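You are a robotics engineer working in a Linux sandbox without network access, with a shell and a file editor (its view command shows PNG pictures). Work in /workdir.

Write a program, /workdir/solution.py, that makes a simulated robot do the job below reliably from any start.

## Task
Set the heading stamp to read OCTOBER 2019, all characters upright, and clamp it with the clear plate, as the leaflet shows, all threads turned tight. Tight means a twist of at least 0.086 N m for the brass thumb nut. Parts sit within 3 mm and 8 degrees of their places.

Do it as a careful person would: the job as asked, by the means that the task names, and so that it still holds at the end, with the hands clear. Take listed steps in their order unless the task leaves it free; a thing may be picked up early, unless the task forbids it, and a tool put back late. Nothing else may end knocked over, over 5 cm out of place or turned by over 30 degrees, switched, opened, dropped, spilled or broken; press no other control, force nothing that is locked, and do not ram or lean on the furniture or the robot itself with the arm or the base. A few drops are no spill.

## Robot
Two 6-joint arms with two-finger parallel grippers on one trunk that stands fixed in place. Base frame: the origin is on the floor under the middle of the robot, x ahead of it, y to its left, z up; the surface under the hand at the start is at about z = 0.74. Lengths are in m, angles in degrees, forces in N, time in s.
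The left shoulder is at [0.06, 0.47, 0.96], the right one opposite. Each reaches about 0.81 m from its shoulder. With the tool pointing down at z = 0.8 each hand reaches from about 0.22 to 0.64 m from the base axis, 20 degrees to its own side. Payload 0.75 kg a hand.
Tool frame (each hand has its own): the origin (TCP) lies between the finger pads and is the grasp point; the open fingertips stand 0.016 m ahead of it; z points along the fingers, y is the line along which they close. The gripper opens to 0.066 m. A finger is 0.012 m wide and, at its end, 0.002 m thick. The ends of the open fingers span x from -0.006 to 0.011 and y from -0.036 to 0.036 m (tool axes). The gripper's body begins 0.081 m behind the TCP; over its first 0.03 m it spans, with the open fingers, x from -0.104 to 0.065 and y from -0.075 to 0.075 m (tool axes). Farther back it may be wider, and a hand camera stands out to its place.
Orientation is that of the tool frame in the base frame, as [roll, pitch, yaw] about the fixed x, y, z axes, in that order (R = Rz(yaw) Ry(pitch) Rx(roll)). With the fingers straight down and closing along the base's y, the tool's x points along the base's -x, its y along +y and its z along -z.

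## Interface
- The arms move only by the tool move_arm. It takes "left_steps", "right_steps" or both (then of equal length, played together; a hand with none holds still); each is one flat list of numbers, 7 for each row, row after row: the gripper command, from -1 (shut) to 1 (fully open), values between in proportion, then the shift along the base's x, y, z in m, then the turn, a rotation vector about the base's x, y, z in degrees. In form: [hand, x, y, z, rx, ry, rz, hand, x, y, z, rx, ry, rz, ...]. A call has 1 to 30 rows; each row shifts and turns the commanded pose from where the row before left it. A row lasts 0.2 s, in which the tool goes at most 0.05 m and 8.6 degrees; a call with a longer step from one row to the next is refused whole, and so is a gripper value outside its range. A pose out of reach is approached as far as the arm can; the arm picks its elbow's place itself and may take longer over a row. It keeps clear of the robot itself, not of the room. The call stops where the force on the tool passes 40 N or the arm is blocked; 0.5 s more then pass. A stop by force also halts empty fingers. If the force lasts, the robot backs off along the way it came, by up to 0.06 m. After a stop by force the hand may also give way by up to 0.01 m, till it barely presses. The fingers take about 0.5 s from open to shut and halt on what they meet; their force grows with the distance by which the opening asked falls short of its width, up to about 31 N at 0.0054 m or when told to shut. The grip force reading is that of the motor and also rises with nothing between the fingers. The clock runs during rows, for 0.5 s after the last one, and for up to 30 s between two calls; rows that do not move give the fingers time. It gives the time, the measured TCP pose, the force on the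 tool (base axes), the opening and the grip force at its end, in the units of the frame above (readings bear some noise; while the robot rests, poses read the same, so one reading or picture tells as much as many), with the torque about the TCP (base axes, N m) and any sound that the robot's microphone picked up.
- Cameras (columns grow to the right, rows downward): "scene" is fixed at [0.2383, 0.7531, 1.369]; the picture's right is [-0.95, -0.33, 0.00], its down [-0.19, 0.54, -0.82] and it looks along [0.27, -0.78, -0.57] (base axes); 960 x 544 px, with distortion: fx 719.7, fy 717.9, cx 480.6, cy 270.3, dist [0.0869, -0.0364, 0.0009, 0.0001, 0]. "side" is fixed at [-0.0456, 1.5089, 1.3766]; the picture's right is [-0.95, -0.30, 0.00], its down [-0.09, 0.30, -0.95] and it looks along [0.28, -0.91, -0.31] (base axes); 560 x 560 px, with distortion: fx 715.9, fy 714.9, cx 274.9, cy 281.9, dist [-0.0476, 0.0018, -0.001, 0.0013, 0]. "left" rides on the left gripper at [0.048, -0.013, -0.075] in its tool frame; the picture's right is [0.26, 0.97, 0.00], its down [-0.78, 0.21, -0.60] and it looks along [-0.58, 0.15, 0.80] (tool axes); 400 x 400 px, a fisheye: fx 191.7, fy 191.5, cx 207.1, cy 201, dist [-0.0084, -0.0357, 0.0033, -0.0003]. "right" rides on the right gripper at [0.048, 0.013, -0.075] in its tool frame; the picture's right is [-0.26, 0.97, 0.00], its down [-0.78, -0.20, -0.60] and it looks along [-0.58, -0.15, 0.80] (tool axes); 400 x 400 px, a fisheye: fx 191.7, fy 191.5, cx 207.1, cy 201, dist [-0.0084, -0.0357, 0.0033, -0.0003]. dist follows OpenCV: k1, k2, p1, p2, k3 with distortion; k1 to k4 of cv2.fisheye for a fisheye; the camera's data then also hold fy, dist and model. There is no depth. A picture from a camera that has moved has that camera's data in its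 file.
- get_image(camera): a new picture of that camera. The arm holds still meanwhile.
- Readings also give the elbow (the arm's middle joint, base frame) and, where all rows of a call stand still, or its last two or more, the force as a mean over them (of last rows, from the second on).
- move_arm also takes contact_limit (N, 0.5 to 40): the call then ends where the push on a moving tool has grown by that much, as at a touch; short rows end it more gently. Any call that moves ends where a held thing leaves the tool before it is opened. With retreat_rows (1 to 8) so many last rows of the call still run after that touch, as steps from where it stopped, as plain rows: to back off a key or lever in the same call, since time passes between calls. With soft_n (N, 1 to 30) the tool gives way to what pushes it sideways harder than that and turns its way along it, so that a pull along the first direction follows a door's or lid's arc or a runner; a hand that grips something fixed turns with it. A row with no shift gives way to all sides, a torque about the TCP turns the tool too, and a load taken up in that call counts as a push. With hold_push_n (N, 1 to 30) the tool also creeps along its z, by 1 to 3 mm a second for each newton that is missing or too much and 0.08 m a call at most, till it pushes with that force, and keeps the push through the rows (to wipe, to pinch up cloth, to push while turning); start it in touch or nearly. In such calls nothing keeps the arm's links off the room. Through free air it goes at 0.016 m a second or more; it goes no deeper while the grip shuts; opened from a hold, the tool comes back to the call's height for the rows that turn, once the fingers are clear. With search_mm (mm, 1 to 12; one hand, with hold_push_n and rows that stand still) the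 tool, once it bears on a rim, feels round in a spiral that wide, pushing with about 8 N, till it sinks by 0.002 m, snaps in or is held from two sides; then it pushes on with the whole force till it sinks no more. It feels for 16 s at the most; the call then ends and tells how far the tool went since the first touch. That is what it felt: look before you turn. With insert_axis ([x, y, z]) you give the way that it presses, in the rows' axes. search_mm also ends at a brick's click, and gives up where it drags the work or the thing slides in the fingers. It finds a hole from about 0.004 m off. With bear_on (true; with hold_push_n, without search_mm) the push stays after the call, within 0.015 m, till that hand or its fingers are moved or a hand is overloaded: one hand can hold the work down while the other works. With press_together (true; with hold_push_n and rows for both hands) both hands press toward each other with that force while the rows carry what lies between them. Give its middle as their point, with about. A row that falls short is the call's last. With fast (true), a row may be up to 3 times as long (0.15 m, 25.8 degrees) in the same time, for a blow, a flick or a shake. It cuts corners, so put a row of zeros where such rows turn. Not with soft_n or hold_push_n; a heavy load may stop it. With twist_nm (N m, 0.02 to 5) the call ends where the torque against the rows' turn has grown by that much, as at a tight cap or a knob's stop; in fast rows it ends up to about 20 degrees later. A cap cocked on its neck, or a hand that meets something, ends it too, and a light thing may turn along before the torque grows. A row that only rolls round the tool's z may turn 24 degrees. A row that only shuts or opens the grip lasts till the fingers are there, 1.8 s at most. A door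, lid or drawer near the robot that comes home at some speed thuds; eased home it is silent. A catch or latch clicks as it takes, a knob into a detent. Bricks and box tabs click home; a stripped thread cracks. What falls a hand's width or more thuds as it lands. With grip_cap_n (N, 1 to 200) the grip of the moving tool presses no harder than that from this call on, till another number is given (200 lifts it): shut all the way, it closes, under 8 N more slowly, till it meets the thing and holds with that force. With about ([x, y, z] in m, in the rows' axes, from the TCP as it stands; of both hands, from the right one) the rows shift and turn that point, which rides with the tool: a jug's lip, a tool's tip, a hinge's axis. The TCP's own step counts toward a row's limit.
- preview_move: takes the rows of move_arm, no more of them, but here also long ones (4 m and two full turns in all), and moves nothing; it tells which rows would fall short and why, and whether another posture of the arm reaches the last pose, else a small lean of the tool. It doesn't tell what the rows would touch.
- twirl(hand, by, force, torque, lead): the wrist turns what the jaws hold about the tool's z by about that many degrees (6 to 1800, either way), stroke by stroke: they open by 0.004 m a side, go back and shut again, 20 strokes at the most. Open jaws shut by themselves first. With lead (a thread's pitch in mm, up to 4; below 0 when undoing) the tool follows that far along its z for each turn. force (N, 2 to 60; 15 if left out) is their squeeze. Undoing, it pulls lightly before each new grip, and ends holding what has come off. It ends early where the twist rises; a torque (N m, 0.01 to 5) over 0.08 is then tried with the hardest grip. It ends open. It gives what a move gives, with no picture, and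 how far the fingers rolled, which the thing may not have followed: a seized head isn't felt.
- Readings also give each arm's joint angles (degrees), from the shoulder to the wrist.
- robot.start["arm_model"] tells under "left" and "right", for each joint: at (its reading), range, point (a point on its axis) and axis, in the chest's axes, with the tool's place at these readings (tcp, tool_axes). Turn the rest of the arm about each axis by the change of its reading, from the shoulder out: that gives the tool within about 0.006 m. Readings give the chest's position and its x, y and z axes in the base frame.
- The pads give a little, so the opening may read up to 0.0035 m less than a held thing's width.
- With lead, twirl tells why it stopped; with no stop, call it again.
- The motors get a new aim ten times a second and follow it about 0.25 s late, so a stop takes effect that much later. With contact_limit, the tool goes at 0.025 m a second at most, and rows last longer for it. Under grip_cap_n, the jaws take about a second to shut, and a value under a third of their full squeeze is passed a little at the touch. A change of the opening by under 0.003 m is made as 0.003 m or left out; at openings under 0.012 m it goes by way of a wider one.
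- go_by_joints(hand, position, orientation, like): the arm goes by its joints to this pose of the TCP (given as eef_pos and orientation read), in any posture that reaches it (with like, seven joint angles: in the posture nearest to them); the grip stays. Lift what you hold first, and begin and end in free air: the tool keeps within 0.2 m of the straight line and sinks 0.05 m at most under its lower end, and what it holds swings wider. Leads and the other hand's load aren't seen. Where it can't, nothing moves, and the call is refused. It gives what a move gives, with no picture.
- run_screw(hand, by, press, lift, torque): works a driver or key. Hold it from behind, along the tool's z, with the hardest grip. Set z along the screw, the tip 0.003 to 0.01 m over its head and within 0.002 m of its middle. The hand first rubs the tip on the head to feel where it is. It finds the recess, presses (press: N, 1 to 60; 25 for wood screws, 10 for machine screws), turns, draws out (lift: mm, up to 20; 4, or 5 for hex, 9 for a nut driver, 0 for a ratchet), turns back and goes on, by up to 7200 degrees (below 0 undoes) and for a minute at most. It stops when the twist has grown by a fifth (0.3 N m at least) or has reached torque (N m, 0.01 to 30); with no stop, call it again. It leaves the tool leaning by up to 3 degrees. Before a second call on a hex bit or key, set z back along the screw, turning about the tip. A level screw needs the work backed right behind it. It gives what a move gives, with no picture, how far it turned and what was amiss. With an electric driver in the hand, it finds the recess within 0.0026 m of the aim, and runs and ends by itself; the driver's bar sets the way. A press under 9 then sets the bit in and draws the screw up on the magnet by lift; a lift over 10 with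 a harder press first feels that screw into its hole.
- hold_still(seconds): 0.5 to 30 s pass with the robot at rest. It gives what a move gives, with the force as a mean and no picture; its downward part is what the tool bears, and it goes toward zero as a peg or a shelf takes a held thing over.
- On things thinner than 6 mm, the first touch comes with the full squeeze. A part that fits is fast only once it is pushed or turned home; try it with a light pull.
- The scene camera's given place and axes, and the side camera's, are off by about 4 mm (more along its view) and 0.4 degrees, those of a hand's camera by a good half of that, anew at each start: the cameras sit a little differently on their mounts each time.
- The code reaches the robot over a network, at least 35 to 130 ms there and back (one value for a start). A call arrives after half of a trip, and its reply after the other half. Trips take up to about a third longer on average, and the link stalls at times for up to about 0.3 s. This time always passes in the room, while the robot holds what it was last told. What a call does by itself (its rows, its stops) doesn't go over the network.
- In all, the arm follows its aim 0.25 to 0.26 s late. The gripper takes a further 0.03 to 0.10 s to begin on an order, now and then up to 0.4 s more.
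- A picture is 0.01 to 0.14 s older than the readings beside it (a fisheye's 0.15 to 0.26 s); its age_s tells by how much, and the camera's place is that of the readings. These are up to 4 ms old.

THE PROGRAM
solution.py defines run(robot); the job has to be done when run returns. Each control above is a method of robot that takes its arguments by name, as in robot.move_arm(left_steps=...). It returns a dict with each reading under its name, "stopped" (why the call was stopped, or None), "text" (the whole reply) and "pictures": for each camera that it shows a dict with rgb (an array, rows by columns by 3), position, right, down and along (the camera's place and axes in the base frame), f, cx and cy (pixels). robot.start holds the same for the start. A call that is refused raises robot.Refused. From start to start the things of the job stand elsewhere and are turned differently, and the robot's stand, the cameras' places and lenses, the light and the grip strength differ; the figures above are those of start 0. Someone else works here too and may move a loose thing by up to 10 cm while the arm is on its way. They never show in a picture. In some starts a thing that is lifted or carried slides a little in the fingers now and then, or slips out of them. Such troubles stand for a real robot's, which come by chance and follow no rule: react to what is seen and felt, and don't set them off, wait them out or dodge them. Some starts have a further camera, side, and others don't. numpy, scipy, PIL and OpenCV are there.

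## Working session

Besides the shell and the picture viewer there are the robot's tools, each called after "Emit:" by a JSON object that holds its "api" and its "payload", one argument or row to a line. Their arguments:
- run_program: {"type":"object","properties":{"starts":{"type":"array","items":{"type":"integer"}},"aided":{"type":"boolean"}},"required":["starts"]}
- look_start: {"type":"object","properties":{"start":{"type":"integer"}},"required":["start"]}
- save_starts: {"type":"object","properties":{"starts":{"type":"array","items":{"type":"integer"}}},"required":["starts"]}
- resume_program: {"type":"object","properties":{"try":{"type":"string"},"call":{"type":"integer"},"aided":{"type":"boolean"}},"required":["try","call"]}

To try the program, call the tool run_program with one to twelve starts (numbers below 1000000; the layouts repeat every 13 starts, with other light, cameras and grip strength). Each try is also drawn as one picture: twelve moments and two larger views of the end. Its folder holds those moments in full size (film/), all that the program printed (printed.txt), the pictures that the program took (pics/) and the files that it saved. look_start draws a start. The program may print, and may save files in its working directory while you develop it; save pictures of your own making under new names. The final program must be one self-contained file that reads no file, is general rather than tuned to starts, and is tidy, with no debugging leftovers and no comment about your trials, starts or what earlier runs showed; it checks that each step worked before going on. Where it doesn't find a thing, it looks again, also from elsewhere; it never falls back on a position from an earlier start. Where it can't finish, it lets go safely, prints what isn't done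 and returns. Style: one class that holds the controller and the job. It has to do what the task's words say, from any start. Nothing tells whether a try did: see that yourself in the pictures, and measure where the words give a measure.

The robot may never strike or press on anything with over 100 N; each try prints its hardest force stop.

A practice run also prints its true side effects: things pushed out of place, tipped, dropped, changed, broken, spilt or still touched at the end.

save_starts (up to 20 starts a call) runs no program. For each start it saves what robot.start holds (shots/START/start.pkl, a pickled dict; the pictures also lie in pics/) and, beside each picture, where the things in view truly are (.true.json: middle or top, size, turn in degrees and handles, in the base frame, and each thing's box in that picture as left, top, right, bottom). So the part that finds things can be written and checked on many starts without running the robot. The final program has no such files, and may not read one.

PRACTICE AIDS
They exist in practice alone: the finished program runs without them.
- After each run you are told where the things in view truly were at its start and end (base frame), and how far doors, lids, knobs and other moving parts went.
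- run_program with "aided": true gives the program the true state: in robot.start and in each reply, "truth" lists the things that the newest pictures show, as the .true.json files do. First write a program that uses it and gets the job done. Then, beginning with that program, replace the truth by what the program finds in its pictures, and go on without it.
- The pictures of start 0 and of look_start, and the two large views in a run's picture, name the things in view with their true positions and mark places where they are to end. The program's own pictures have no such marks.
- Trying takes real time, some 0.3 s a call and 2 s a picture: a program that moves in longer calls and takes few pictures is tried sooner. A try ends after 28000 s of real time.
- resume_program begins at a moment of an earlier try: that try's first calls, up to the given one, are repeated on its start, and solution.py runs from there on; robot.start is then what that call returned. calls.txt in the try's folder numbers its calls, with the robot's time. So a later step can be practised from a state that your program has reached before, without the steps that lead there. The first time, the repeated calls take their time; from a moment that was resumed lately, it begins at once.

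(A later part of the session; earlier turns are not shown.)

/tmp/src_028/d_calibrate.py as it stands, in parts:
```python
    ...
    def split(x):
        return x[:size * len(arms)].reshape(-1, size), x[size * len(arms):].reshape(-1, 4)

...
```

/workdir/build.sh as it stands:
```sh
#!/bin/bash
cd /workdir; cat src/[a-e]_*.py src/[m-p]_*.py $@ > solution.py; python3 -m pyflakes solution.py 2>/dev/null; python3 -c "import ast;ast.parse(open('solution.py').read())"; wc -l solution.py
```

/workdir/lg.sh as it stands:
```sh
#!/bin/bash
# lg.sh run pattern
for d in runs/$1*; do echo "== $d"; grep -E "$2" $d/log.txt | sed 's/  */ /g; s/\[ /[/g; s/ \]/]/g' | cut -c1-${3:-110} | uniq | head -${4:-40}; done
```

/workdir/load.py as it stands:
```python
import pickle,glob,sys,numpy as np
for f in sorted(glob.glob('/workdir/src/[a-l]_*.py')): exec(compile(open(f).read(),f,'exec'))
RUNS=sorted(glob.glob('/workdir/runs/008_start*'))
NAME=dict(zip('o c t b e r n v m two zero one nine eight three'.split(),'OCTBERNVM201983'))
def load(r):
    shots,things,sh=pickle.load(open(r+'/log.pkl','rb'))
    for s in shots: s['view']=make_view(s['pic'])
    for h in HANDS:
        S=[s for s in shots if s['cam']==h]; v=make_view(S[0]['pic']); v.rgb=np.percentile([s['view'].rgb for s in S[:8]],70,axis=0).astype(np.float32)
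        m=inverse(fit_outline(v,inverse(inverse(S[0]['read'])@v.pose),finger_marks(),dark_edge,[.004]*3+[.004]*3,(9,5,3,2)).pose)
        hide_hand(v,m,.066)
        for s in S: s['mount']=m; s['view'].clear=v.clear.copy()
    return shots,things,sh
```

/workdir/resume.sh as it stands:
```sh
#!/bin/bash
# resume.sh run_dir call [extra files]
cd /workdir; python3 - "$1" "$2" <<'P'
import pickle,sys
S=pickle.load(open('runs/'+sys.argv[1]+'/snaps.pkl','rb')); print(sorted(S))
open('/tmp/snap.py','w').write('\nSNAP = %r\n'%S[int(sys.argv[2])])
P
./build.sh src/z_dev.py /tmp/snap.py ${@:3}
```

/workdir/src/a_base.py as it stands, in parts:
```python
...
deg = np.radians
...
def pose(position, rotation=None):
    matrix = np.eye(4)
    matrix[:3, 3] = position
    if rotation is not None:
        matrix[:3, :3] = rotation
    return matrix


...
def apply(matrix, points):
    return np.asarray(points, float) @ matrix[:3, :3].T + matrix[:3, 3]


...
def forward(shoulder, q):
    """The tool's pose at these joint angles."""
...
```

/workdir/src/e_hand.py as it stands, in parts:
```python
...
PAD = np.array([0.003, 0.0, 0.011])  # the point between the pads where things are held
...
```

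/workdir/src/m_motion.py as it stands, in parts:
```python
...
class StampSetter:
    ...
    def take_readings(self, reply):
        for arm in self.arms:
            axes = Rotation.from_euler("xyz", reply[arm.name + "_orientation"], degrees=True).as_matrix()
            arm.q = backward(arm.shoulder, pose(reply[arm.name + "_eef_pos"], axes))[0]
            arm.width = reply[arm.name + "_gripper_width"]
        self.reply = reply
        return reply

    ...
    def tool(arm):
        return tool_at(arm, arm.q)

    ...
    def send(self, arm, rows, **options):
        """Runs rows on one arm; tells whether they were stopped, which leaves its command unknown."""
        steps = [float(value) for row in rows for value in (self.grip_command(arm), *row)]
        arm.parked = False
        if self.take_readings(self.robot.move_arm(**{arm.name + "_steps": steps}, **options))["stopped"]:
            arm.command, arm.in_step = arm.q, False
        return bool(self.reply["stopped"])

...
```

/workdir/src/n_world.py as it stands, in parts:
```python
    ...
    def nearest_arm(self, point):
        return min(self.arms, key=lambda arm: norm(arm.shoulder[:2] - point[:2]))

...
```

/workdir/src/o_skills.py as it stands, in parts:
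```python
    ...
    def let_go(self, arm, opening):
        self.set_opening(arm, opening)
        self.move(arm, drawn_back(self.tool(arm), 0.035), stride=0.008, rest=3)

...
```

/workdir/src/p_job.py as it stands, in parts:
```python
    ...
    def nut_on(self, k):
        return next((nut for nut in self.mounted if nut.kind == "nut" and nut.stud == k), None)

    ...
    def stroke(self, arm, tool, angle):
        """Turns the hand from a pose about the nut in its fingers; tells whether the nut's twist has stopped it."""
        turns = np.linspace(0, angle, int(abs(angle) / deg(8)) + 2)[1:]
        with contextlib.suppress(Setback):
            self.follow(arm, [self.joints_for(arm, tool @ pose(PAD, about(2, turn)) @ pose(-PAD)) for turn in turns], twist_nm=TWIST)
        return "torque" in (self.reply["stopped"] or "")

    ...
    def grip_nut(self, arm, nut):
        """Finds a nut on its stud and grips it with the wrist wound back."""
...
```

```bash
cd /workdir && cat > src/x_torque.py <<'P'

def roll(s, arm, angle, step, **options):
    turn = angle - arm.command[5]
    count = int(abs(turn) / step) + 1
    row = np.r_[0, 0, 0, np.degrees(turn / count) * forward(arm.shoulder, arm.command)[:3, 2]]
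    arm.command = np.r_[arm.command[:5], angle]
    return any(s.send(arm, [row] * min(30, count - first), **options) for first in range(0, count, 30))

def nut_yaws(s):
    return [(t['yaw'], t['centre'][2]) for t in s.robot.last.get('truth') or [] if 'nut' in t['name']]

def experiment(s):
    for k in (1,):
        nut = s.nut_on(k); arm = s.nearest_arm(nut.pose[:3, 3])
        s.grip_nut(arm, nut); q0 = arm.q[5]
        print('grip', s.reply[arm.name + '_grip_force'], arm.width)
        for i in range(60):
            step = deg(20) if i < 8 else deg(4)
            stopped = roll(s, arm, arm.command[5] + step, deg(8))
            print(i, round(np.degrees(arm.q[5] - q0), 1), round(np.degrees(arm.command[5] - arm.q[5]), 2), s.reply[arm.name + '_wrist_torque'], s.reply[arm.name + '_wrist_force'], arm.width,
                  np.round((apply(s.tool(arm), PAD) - nut.pose[:3, 3]) * 1e3, 1), nut_yaws(s), s.reply['stopped'])
            if stopped or arm.q[5] > deg(160): break
        s.let_go(arm, 0.032)
P
./resume.sh 028_start3 525 src/x_torque.py; python3 - <<'P'
import pickle,builtins
exec(open('/workdir/load.py').read()); builtins.Thing=Thing
for e in pickle.load(open('/workdir/runs/029_start3/log.pkl','rb')):
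    if 475<e['call']<510: print(e['call'],[t['centre'] for t in e['truth'] if 'nut' in t['name']],[P[:3,3].round(3).tolist() for k,g,P,b in e['things'] if k=='nut'])
P
```

```text
[62, 75, 85, 123, 136, 155, 168, 187, 207, 223, 254, 267, 281, 292, 306, 319, 334, 351, 364, 377, 390, 400, 411, 461, 471, 474, 485, 525, 530, 555]
1953 solution.py
477 [[0.453, -0.118, 0.788], [0.676, -0.334, 0.747]] [[0.682, -0.331, 0.754], [0.452, -0.118, 0.796]]
480 [[0.453, -0.118, 0.788], [0.676, -0.334, 0.747]] [[0.682, -0.331, 0.754], [0.453, -0.115, 0.796]]
489 [[0.453, -0.118, 0.788], [0.589, -0.37, 0.747]] [[0.68, -0.33, 0.754], [0.453, -0.115, 0.796]]
492 [[0.453, -0.118, 0.788], [0.589, -0.37, 0.747]] [[0.68, -0.33, 0.754], [0.453, -0.115, 0.796]]
494 [[0.453, -0.118, 0.788], [0.589, -0.37, 0.747]] [[0.68, -0.33, 0.754], [0.453, -0.115, 0.796]]
496 [[0.453, -0.118, 0.788], [0.589, -0.37, 0.747]] [[0.68, -0.33, 0.754], [0.453, -0.115, 0.796], [0.59, -0.366, 0.754]]
499 [[0.453, -0.118, 0.788], [0.589, -0.37, 0.747]] [[0.68, -0.33, 0.754], [0.453, -0.115, 0.796], [0.59, -0.367, 0.754]]
502 [[0.453, -0.118, 0.788], [0.589, -0.37, 0.747]] [[0.453, -0.115, 0.796], [0.59, -0.367, 0.754]]
```

Emit:
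{"api": "resume_program", "payload": {
  "try": "028_start3",
  "call": 525,
  "aided": true
}}

```text
start 3: the program ran to its end; ended at 1291 s after 36 calls; force stops 0; side effects: none; picture: runs/030_start3/film.png
truly, at the start (base frame, m): stamp frame middle [0.368, -0.105, 0.765], turned 172.0 degrees; letter o peg middle [0.363, 0.151, 0.756], turned -128.0 degrees; letter c peg middle [0.575, 0.335, 0.756], turned -6.0 degrees; letter t peg middle [0.324, 0.062, 0.756], turned 154.0 degrees; letter o peg middle [0.478, 0.067, 0.756], turned 63.0 degrees; letter b peg middle [0.661, 0.248, 0.756], turned -125.0 degrees; letter e peg middle [0.512, 0.334, 0.756], turned 9.0 degrees; letter r peg middle [0.431, 0.046, 0.756], turned 59.0 degrees; figure two peg middle [0.315, -0.191, 0.756], turned -169.0 degrees; figure zero peg middle [0.511, -0.35, 0.756], turned -129.0 degrees; figure one peg middle [0.568, -0.365, 0.756], turned 104.0 degrees; figure nine peg middle [0.588, -0.242, 0.756], turned 122.0 degrees; clear clamp plate middle [0.579, -0.017, 0.753], turned 75.0 degrees; brass thumb nut middle [0.593, -0.176, 0.747], turned 21.0 degrees; brass thumb nut middle [0.676, -0.334, 0.747], turned 14.0 degrees; letter m peg middle [0.478, 0.153, 0.764], turned -90.0 degrees
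truly, at the end (base frame, m): stamp frame middle [0.366, -0.108, 0.765], turned 170.0 degrees; letter o peg middle [0.363, -0.125, 0.758], turned 170.0 degrees; letter c peg middle [0.403, -0.132, 0.758], turned 170.0 degrees; letter t peg middle [0.383, -0.129, 0.758], turned 170.0 degrees; letter o peg middle [0.423, -0.136, 0.758], turned 170.0 degrees; letter b peg middle [0.343, -0.122, 0.759], turned 170.0 degrees; letter e peg middle [0.322, -0.119, 0.759], turned 170.0 degrees; letter r peg middle [0.302, -0.116, 0.758], turned 170.0 degrees; figure two peg middle [0.4, -0.096, 0.758], turned 170.0 degrees; figure zero peg middle [0.379, -0.092, 0.758], turned 170.0 degrees; figure one peg middle [0.359, -0.089, 0.758], turned 170.0 degrees; figure nine peg middle [0.339, -0.085, 0.758], turned 170.0 degrees; clear clamp plate middle [0.365, -0.108, 0.788], turned -10.0 degrees; brass thumb nut middle [0.45, -0.122, 0.788], turned -82.0 degrees; brass thumb nut middle [0.282, -0.093, 0.788], turned 141.0 degrees; figure eight peg middle [0.501, -0.193, 0.764], turned -90.0 degrees
```

```bash
cd /workdir; ./lg.sh 030 . 170 100
```

```text
== runs/030_start3
[528] sits nut [-0.2 -1.7] 0.7 1.0
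[528] frame [-0.2 -1.7] 0.0
[529] descended [-2. -0.1 -0.]
[530] grip 23.0 0.0183
[531] 0 19.5 0.89 [-0.09, 0.18, -0.02] [-2.4, -3.2, 4.8] 0.0183 [-1.7 -0.5 -5.7] [(-83.0, 0.788), (-77.0, 0.788)] None
[532] 1 38.8 1.59 [-0.38, 0.03, 0.08] [0.6, 2.0, 4.8] 0.0183 [-1.7 -0.7 -5.6] [(-83.0, 0.788), (-97.0, 0.788)] None
[533] 2 59.7 0.78 [-0.24, 0.22, -0.06] [1.2, 4.4, 4.2] 0.0183 [-1.7 -0.8 -5.7] [(-83.0, 0.788), (-118.0, 0.788)] None
[534] 3 79.2 1.2 [-0.24, 0.31, -0.13] [3.0, 5.6, 5.1] 0.0183 [-1.8 -1.4 -5.9] [(-83.0, 0.788), (-137.0, 0.788)] None
[535] 4 99.4 1.09 [-0.19, 0.29, -0.1] [1.3, 3.7, 3.8] 0.0183 [-1.9 -1.4 -6.] [(-83.0, 0.788), (-157.0, 0.788)] None
[536] 5 119.8 0.6 [0.29, -0.01, -0.04] [1.1, -1.4, 3.0] 0.0183 [-2.1 -1.7 -5.9] [(-83.0, 0.788), (-177.0, 0.788)] None
[537] 6 139.5 0.96 [0.36, -0.06, 0.06] [2.0, 3.5, 2.3] 0.0183 [-1.9 -2.1 -6.1] [(-82.0, 0.788), (164.0, 0.788)] None
[538] 7 159.8 0.6 [0.17, 0.11, 0.04] [2.5, 3.9, 4.5] 0.0177 [-3.4 -3.8 -6.5] [(-82.0, 0.788), (161.0, 0.788)] None
[539] 8 163.2 1.23 [0.17, -0.06, 0.11] [3.1, 4.4, 4.3] 0.0177 [-3.5 -3.9 -6.7] [(-82.0, 0.788), (159.0, 0.788)] None
[540] 9 167.6 0.86 [-0.05, 0.21, 0.07] [3.1, 3.9, 4.3] 0.0177 [-3.8 -3.9 -6.7] [(-82.0, 0.788), (156.0, 0.788)] None
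[541] 10 170.7 1.72 [-0.06, -0.1, 0.25] [0.9, 2.0, 5.0] 0.0177 [-3.9 -3.7 -6.7] [(-82.0, 0.788), (153.0, 0.788)] None
[542] 11 175.1 1.31 [0.34, 0.01, 0.12] [-0.2, -2.6, 3.9] 0.0177 [-4.2 -3.7 -6.7] [(-82.0, 0.788), (150.0, 0.788)] None
[543] 12 178.5 1.95 [-0.07, -0.06, 0.23] [1.1, 0.1, 6.4] 0.0177 [-4.3 -3.7 -6.7] [(-82.0, 0.788), (147.0, 0.788)] None
[544] 13 182.2 2.2 [0.0, -0.11, 0.33] [0.8, -0.5, 6.8] 0.0177 [-4.4 -3.5 -6.7] [(-82.0, 0.788), (144.0, 0.788)] None
[545] 14 186.6 1.8 [0.16, -0.2, 0.31] [-0.3, -0.1, 3.9] 0.018 [-4.6 -3.1 -6.9] [(-82.0, 0.788), (143.0, 0.788)] None
[546] 15 191.2 1.19 [0.25, -0.02, 0.08] [-0.2, -3.5, 5.8] 0.018 [-4.8 -3. -7.] [(-82.0, 0.788), (143.0, 0.788)] None
[547] 16 195.0 1.46 [0.11, -0.19, 0.23] [0.1, -0.3, 4.3] 0.0183 [-5. -2.8 -7.] [(-82.0, 0.788), (142.0, 0.788)] None
[548] 17 199.9 0.52 [0.29, 0.0, 0.03] [-0.8, -1.1, 3.7] 0.0183 [-6. -2.8 -7.2] [(-82.0, 0.788), (142.0, 0.788)] None
[549] 18 203.4 1.05 [0.06, -0.12, 0.16] [-0.3, 0.5, 4.1] 0.018 [-6.1 -2.6 -7.3] [(-82.0, 0.788), (142.0, 0.788)] None
[550] 19 208.2 0.22 [0.33, -0.08, -0.04] [-0.4, -1.3, 4.0] 0.0177 [-6.4 -2.3 -7.2] [(-82.0, 0.788), (142.0, 0.788)] None
[551] 20 212.3 0.16 [0.27, 0.05, -0.01] [0.3, 0.4, 4.0] 0.0174 [-6.9 -2. -7.3] [(-82.0, 0.788), (142.0, 0.788)] None
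[552] 21 216.0 0.47 [0.31, 0.01, 0.03] [-0.9, -0.3, 4.0] 0.0174 [-7. -1.9 -7.5] [(-82.0, 0.788), (142.0, 0.788)] None
[553] 22 219.5 0.9 [0.26, 0.03, 0.05] [0.6, -0.4, 4.5] 0.0174 [-7.3 -1.6 -7.6] [(-82.0, 0.788), (141.0, 0.788)] None
[554] 23 222.9 1.49 [-0.11, -0.07, 0.21] [1.7, 2.9, 4.5] 0.0174 [-7.6 -1. -7.4] [(-82.0, 0.788), (141.0, 0.788)] None
[555] 24 227.4 1.03 [0.05, 0.09, 0.08] [-2.3, -2.2, 2.8] 0.0174 [-8.5 -0.8 -7.2] [(-82.0, 0.788), (140.0, 0.788)] None
[556] 25 232.4 0.06 [0.22, -0.16, 0.02] [-3.8, -1.8, 3.9] 0.0157 [-11.4 1. -7.6] [(-82.0, 0.788), (140.0, 0.788)] None
[557] 26 236.0 0.45 [-0.07, -0.05, 0.11] [-4.4, -0.8, 3.0] 0.0151 [-11.9 1.7 -7.6] [(-82.0, 0.788), (140.0, 0.788)] None
[558] 27 239.9 0.5 [0.09, -0.13, 0.11] [-4.1, -1.2, 2.4] 0.0142 [-12.8 2.7 -7.4] [(-82.0, 0.788), (140.0, 0.788)] None
[559] 28 243.6 0.0 [0.15, -0.19, 0.11] [-2.3, -1.6, -0.9] 0.0 [-16.8 5.5 -6.8] [(-82.0, 0.788), (141.0, 0.788)] stopped in row 1 (right hand): the held thing left the too
```

```bash
cd /workdir && cat > src/x_torque.py <<'P'

def roll(s, arm, angle, step, **options):
    turn = angle - arm.command[5]
    count = int(abs(turn) / step) + 1
    row = np.r_[0, 0, 0, np.degrees(turn / count) * forward(arm.shoulder, arm.command)[:3, 2]]
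    arm.command = np.r_[arm.command[:5], angle]
    return any(s.send(arm, [row] * min(30, count - first), **options) for first in range(0, count, 30))

def nut_yaws(s):
    return [t['yaw'] for t in s.robot.last.get('truth') or [] if 'nut' in t['name']]

def experiment(s):
    global TWIST
    nut = s.nut_on(1); arm = s.nearest_arm(nut.pose[:3, 3])
    def say(what, q0, p0):
        print(what, round(np.degrees(arm.q[5] - q0), 1), s.reply[arm.name + '_wrist_torque'][2], arm.width, np.round((apply(s.tool(arm), PAD) - p0) * 1e3, 1), nut_yaws(s), (s.reply['stopped'] or '')[30:60])
    for TWIST, most in ((0.04, 250), (0.04, 120), (0.06, 60), (0.08, 60), (0.09, 60), (0.09, 60), (0.1, 60), (0.11, 60)):
        s.grip_nut(arm, nut); q0 = arm.q[5]; p0 = apply(s.tool(arm), PAD)
        s.stroke(arm, s.tool(arm), deg(most)); say(TWIST, q0, p0)
        s.let_go(arm, 0.032)
    nut = s.nut_on(0)
    for by in (300, 60, 60):
        s.grip_nut(arm, nut); q0 = arm.q[5]; p0 = apply(s.tool(arm), PAD); say('before', q0, p0)
        s.take_readings(s.robot.twirl(hand=arm.name, by=by, force=60, torque=0.1, lead=1)); arm.command, arm.in_step = arm.q, False
        print(s.reply['text'][:600].replace('\n', ' | ')); say('twirl', q0, p0)
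        s.let_go(arm, 0.032)
P
./resume.sh 028_start3 525 src/x_torque.py
```

```text
[62, 75, 85, 123, 136, 155, 168, 187, 207, 223, 254, 267, 281, 292, 306, 319, 334, 351, 364, 377, 390, 400, 411, 461, 471, 474, 485, 525, 530, 555]
1956 solution.py
```

Emit:
{"api": "resume_program", "payload": {
  "try": "028_start3",
  "call": 525,
  "aided": true
}}

```text
start 3: the program ran to its end; ended at 1477 s after 107 calls; force stops 0; side effects: none; picture: runs/031_start3/film.png
truly, at the start (base frame, m): stamp frame middle [0.368, -0.105, 0.765], turned 172.0 degrees; letter o peg middle [0.363, 0.151, 0.756], turned -128.0 degrees; letter c peg middle [0.575, 0.335, 0.756], turned -6.0 degrees; letter t peg middle [0.324, 0.062, 0.756], turned 154.0 degrees; letter o peg middle [0.478, 0.067, 0.756], turned 63.0 degrees; letter b peg middle [0.661, 0.248, 0.756], turned -125.0 degrees; letter e peg middle [0.512, 0.334, 0.756], turned 9.0 degrees; letter r peg middle [0.431, 0.046, 0.756], turned 59.0 degrees; figure two peg middle [0.315, -0.191, 0.756], turned -169.0 degrees; figure zero peg middle [0.511, -0.35, 0.756], turned -129.0 degrees; figure one peg middle [0.568, -0.365, 0.756], turned 104.0 degrees; figure nine peg middle [0.588, -0.242, 0.756], turned 122.0 degrees; clear clamp plate middle [0.579, -0.017, 0.753], turned 75.0 degrees; brass thumb nut middle [0.593, -0.176, 0.747], turned 21.0 degrees; brass thumb nut middle [0.676, -0.334, 0.747], turned 14.0 degrees; letter m peg middle [0.478, 0.153, 0.764], turned -90.0 degrees
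truly, at the end (base frame, m): stamp frame middle [0.366, -0.112, 0.765], turned 167.0 degrees; letter o peg middle [0.361, -0.129, 0.758], turned 167.0 degrees; letter c peg middle [0.401, -0.138, 0.758], turned 167.0 degrees; letter t peg middle [0.381, -0.134, 0.758], turned 167.0 degrees; letter o peg middle [0.421, -0.143, 0.758], turned 167.0 degrees; letter b peg middle [0.342, -0.124, 0.758], turned 167.0 degrees; letter e peg middle [0.321, -0.12, 0.758], turned 167.0 degrees; letter r peg middle [0.301, -0.116, 0.758], turned 167.0 degrees; figure two peg middle [0.4, -0.102, 0.758], turned 167.0 degrees; figure zero peg middle [0.38, -0.097, 0.758], turned 167.0 degrees; figure one peg middle [0.36, -0.093, 0.758], turned 167.0 degrees; figure nine peg middle [0.34, -0.088, 0.758], turned 167.0 degrees; clear clamp plate middle [0.365, -0.112, 0.788], turned -13.0 degrees; brass thumb nut middle [0.449, -0.131, 0.788], turned 111.0 degrees; brass thumb nut middle [0.283, -0.093, 0.788], turned 136.0 degrees; figure eight peg middle [0.501, -0.193, 0.764], turned -90.0 degrees
```

```bash
cd /workdir; ./lg.sh 031 . 700 100 | grep -v "frame \["
```

```text
== runs/031_start3
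[528] sits nut [-0.2 -1.7] 0.7 1.0
[529] descended [-1.4 0.2 0.6]
[531] 0.04 139.7 0.05 0.018 [-0.5 -0.7 -0.4] [-83.0, 167.0] : the torque grew by the amoun
[538] sits nut [0. -0.2] 0.7 1.0
[539] descended [0.1 -0.2 -0.4]
[541] 0.04 29.0 0.01 0.0177 [0.2 -0.5 -0.3] [-82.0, 149.0] the torque grew by the amount
[548] sits nut [-0.2 0.3] 0.71 1.0
[549] descended [0.2 -1.1 0.8]
[551] 0.06 31.0 -0.04 0.0177 [1.2 -0.3 -0.5] [-81.0, 147.0] the torque grew by the amount
[558] sits nut [-0.3 0.5] 0.71 1.0
[559] descended [-1.4 -0.4 -0.9]
[561] 0.08 36.2 -0.01 0.0177 [-0. -0.4 -0.9] [-82.0, 144.0] the torque grew by the amount
[568] sits nut [-0.2 0.1] 0.7 1.0
[569] descended [-1.9 0.2 -1.1]
[571] 0.09 10.3 -0.15 0.018 [0.3 0.1 -0.] [-82.0, 142.0] the torque grew by the amount
[578] sits nut [0.2 -0.1] 0.68 1.0
[579] descended [-1.4 -1. 0.4]
[581] 0.09 7.4 0.06 0.018 [0.1 0.4 -0.1] [-81.0, 142.0] the torque grew by the amount
[588] sits nut [-0. 0.2] 0.7 1.0
[589] descended [-0.2 -0.9 -0.1]
[591] 0.1 60.3 0.0 0.0177 [4.8 -3.3 -0.7] [-81.0, 139.0] 
[596] sits nut [-0.1 0.5] 0.69 1.0
[597] descended [1.2 -1.5 -0.1]
[599] 0.11 11.2 -0.12 0.018 [0.3 -0.4 -0.2] [-81.0, 139.0] the torque grew by the amount
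[606] sits nut [-0. 1.2] 0.67 1.0
[607] descended [-1.4 -0. -0.4]
[608] before 0.0 -0.03 0.018 [0. 0. 0.] [-81.0, 139.0] 
[609] time_s: 1414.8 | left_eef_pos: [0.3325, 0.4451, 0.992] | left_orientation: [-177.7, 1.3, 175.8] | left_wrist_force: [0.6, 0.2, 0.1] | left_mean force: [0.0, -0.11, 0.06] | left_wrist_torque: [-0.01, -0.03, 0.04] | left_gripper_width: 0.0281 | left_grip_force: 0.1 | left_joint angles: [3.5, -15.3, 0.0, 119.5, 2.4, 74.6, -1.3] | left_elbow: [0.0379, 0.4709, 1.265] | right_eef_pos: [0.4522, -0.1273, 0.8006] | right_orientation: [-177.6, 3.5, 155.7] | right_wrist_force: [6.0, 5.9, 0.0] | right_mean force: [4.94, 4.66, -0.2] | right_wrist_torque: [-0.26, 0.16, -0.01] | right_gripper_width: 0.0296 | right_grip_force: 0.1 | right_joi
[609] twirl 218.9 -0.01 0.0296 [-1.6 -5.5 2.6] [119.0, 137.0] the torque asked for
[617] sits nut [0.5 5.8] 0.61 0.96
[618] descended [-0.6 1.1 0.3]
[619] before 0.0 0.02 0.0177 [0. 0. 0.] [119.0, 137.0] 
[620] time_s: 1446.8 | left_eef_pos: [0.3325, 0.4451, 0.992] | left_orientation: [-177.7, 1.3, 175.8] | left_wrist_force: [-0.1, -0.5, -0.3] | left_mean force: [0.04, 0.05, 0.09] | left_wrist_torque: [0.0, 0.0, -0.01] | left_gripper_width: 0.0281 | left_grip_force: 0.1 | left_joint angles: [3.5, -15.3, 0.0, 119.5, 2.4, 74.6, -1.3] | left_elbow: [0.0379, 0.4709, 1.265] | right_eef_pos: [0.4456, -0.1252, 0.7986] | right_orientation: [179.2, -3.9, -33.2] | right_wrist_force: [-6.4, -6.8, 0.8] | right_mean force: [-4.79, -4.34, 0.1] | right_wrist_torque: [0.17, -0.26, 0.03] | right_gripper_width: 0.0287 | right_grip_force: 0.1 | right_j
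[620] twirl 48.5 0.03 0.0287 [-2.4 -1.2 -0.3] [112.0, 137.0] the torque asked for
[627] sits nut [0.4 0.4] 0.68 1.0
[628] descended [1.1 -1.3 -1.1]
[629] before 0.0 -0.09 0.018 [0. 0. 0.] [112.0, 136.0] 
[630] time_s: 1473.6 | left_eef_pos: [0.3325, 0.4451, 0.992] | left_orientation: [-177.7, 1.3, 175.8] | left_wrist_force: [0.1, -0.2, 0.4] | left_mean force: [-0.06, 0.08, 0.17] | left_wrist_torque: [-0.02, 0.01, -0.03] | left_gripper_width: 0.0281 | left_grip_force: 0.1 | left_joint angles: [3.5, -15.3, 0.0, 119.5, 2.4, 74.6, -1.3] | left_elbow: [0.0379, 0.4709, 1.265] | right_eef_pos: [0.4478, -0.1286, 0.7974] | right_orientation: [179.0, -4.3, -34.1] | right_wrist_force: [-6.3, -5.6, 0.3] | right_mean force: [-4.28, -3.93, 0.16] | right_wrist_torque: [0.19, -0.27, 0.02] | right_gripper_width: 0.0287 | right_grip_force: 0.0 | righ
[630] twirl 49.2 0.02 0.0287 [-0.8 -2.9 -0.1] [111.0, 136.0] the torque asked for
```

```bash
cd /workdir && python3 - <<'P'
s=open('/workdir/src/x_torque.py').read()
s=s[:s.index("    for TWIST, most")]+'''    TWIST = 0.06
    for k in (1, 0):
        nut = s.nut_on(k)
        s.grip_nut(arm, nut); q0 = arm.q[5]; p0 = apply(s.tool(arm), PAD)
        s.stroke(arm, s.tool(arm), deg(300)); say(TWIST, q0, p0)
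        s.let_go(arm, 0.032)
    for k, torque, by in ((1, 0.09, 60), (1, 0.1, 60), (1, 0.12, 60), (1, 0.15, 60), (1, 0.2, 60), (0, 0.12, 40), (0, 0.12, 40), (0, 0.12, 40)):
        nut = s.nut_on(k)
        s.grip_nut(arm, nut); q0 = arm.q[5]; p0 = apply(s.tool(arm), PAD)
        s.take_readings(s.robot.twirl(hand=arm.name, by=by, force=60, torque=torque, lead=1)); arm.command, arm.in_step = arm.q, False
        print({k: v for k, v in s.reply.items() if k not in ('text', 'pictures', 'truth') and not k.startswith(('left', 'right', 'chest'))}, s.reply['text'].split('chest axes')[-1][50:400].replace('\\n', ' | ')); say('twirl %s' % torque, q0, p0)
        s.let_go(arm, 0.032)
'''
open('/workdir/src/x_torque.py','w').write(s)
P
./resume.sh 028_start3 525 src/x_torque.py
```

```text
[62, 75, 85, 123, 136, 155, 168, 187, 207, 223, 254, 267, 281, 292, 306, 319, 334, 351, 364, 377, 390, 400, 411, 461, 471, 474, 485, 525, 530, 555]
1958 solution.py
```

Emit:
{"api": "resume_program", "payload": {
  "try": "028_start3",
  "call": 525,
  "aided": true
}}

```text
start 3: the program ran to its end; ended at 1563 s after 98 calls; force stops 0; side effects: none; picture: runs/032_start3/film.png
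truly, at the start (base frame, m): stamp frame middle [0.368, -0.105, 0.765], turned 172.0 degrees; letter o peg middle [0.363, 0.151, 0.756], turned -128.0 degrees; letter c peg middle [0.575, 0.335, 0.756], turned -6.0 degrees; letter t peg middle [0.324, 0.062, 0.756], turned 154.0 degrees; letter o peg middle [0.478, 0.067, 0.756], turned 63.0 degrees; letter b peg middle [0.661, 0.248, 0.756], turned -125.0 degrees; letter e peg middle [0.512, 0.334, 0.756], turned 9.0 degrees; letter r peg middle [0.431, 0.046, 0.756], turned 59.0 degrees; figure two peg middle [0.315, -0.191, 0.756], turned -169.0 degrees; figure zero peg middle [0.511, -0.35, 0.756], turned -129.0 degrees; figure one peg middle [0.568, -0.365, 0.756], turned 104.0 degrees; figure nine peg middle [0.588, -0.242, 0.756], turned 122.0 degrees; clear clamp plate middle [0.579, -0.017, 0.753], turned 75.0 degrees; brass thumb nut middle [0.593, -0.176, 0.747], turned 21.0 degrees; brass thumb nut middle [0.676, -0.334, 0.747], turned 14.0 degrees; letter m peg middle [0.478, 0.153, 0.764], turned -90.0 degrees
truly, at the end (base frame, m): stamp frame middle [0.366, -0.109, 0.765], turned 168.0 degrees; letter o peg middle [0.362, -0.126, 0.758], turned 168.0 degrees; letter c peg middle [0.402, -0.135, 0.758], turned 168.0 degrees; letter t peg middle [0.382, -0.13, 0.758], turned 168.0 degrees; letter o peg middle [0.422, -0.139, 0.758], turned 168.0 degrees; letter b peg middle [0.342, -0.122, 0.758], turned 168.0 degrees; letter e peg middle [0.322, -0.118, 0.758], turned 168.0 degrees; letter r peg middle [0.302, -0.114, 0.758], turned 168.0 degrees; figure two peg middle [0.4, -0.098, 0.758], turned 168.0 degrees; figure zero peg middle [0.38, -0.094, 0.758], turned 168.0 degrees; figure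 one peg middle [0.36, -0.09, 0.758], turned 168.0 degrees; figure nine peg middle [0.34, -0.086, 0.758], turned 168.0 degrees; clear clamp plate middle [0.366, -0.109, 0.788], turned -12.0 degrees; brass thumb nut middle [0.449, -0.126, 0.788], turned 97.0 degrees; brass thumb nut middle [0.283, -0.092, 0.788], turned 156.0 degrees; figure eight peg middle [0.501, -0.193, 0.764], turned -90.0 degrees
```

```bash
cd /workdir; ./lg.sh 032 . 420 100 | grep -v -E "frame \[|descended"
```

```text
== runs/032_start3
[528] sits nut [-0. -1.7] 0.71 1.0
[531] 0.06 162.6 -0.16 0.0177 [0. -0.1 -0.7] [-83.0, 159.0] : the torque grew by the amoun
[538] sits nut [0.2 1.9] 0.69 1.0
[541] 0.06 141.2 0.01 0.0177 [-2.3 -1.2 -0.7] [134.0, 159.0] : the torque grew by the amoun
[548] sits nut [-0.7 -1.7] 0.72 1.0
[551] {'stopped': 'the twist at the wrist rose to the torque asked for', 'time_s': 1339.2, 'fingers rolled': 21.0, 'strokes': 2} 0]] | fingers rolled: 21.0 | strokes: 2 | stopped: the twist at the wrist rose to the torque asked for
[551] twirl 0.09 20.5 0.08 0.0661 [5.1 3.4 3.1] [133.0, 158.0] the torque asked for
[558] sits nut [0.1 -1.5] 0.71 1.0
[561] {'stopped': 'the twist at the wrist rose to the torque asked for', 'time_s': 1370.1, 'fingers rolled': 13.0, 'strokes': 2} 0]] | fingers rolled: 13.0 | strokes: 2 | stopped: the twist at the wrist rose to the torque asked for
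[561] twirl 0.1 22.1 0.05 0.0496 [-1.1 0.1 -0.] [133.0, 158.0] the torque asked for
[568] sits nut [-0.3 0.5] 0.71 1.0
[571] {'stopped': 'the twist at the wrist rose to the torque asked for', 'time_s': 1400.5, 'fingers rolled': 21.0, 'strokes': 2} 0]] | fingers rolled: 21.0 | strokes: 2 | stopped: the twist at the wrist rose to the torque asked for
[571] twirl 0.12 21.6 -0.06 0.0496 [-1.1 -1. 0.2] [134.0, 158.0] the torque asked for
[578] sits nut [-0.3 0.6] 0.7 1.0
[581] {'stopped': None, 'time_s': 1440.6, 'fingers rolled': 60.0, 'strokes': 2} 0]] | fingers rolled: 60.0 | strokes: 2
[581] twirl 0.15 59.8 0.1 0.0496 [0.3 -2.9 0.5] [134.0, 157.0] 
[588] sits nut [-0.5 1.1] 0.68 1.0
[591] {'stopped': 'the twist at the wrist rose to the torque asked for', 'time_s': 1485.6, 'fingers rolled': 31.0, 'strokes': 2} 0]] | fingers rolled: 31.0 | strokes: 2 | stopped: the twist at the wrist rose to the torque asked for
[591] twirl 0.2 31.9 -0.11 0.0658 [0.6 -2.1 1.5] [134.0, 157.0] the torque asked for
[598] sits nut [1.2 1.7] 0.67 1.0
[601] {'stopped': None, 'time_s': 1505.5, 'fingers rolled': 40.0, 'strokes': 1} 0]] | fingers rolled: 40.0 | strokes: 1
[601] twirl 0.12 40.0 0.05 0.029 [-0.5 -1.6 -0.5] [99.0, 157.0] 
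[608] sits nut [-0. -0.7] 0.64 1.0
[611] {'stopped': 'the twist at the wrist rose to the torque asked for', 'time_s': 1531.4, 'fingers rolled': 12.0, 'strokes': 2} 0]] | fingers rolled: 12.0 | strokes: 2 | stopped: the twist at the wrist rose to the torque asked for
[611] twirl 0.12 38.1 0.04 0.0293 [-1.3 -2.5 0.] [101.0, 157.0] the torque asked for
[618] sits nut [0.2 1.7] 0.68 1.0
[621] {'stopped': None, 'time_s': 1559.7, 'fingers rolled': 40.0, 'strokes': 2} 0]] | fingers rolled: 40.0 | strokes: 2
[621] twirl 0.12 65.7 0.05 0.0296 [-1.4 -3.1 0.1] [97.0, 156.0] 
```

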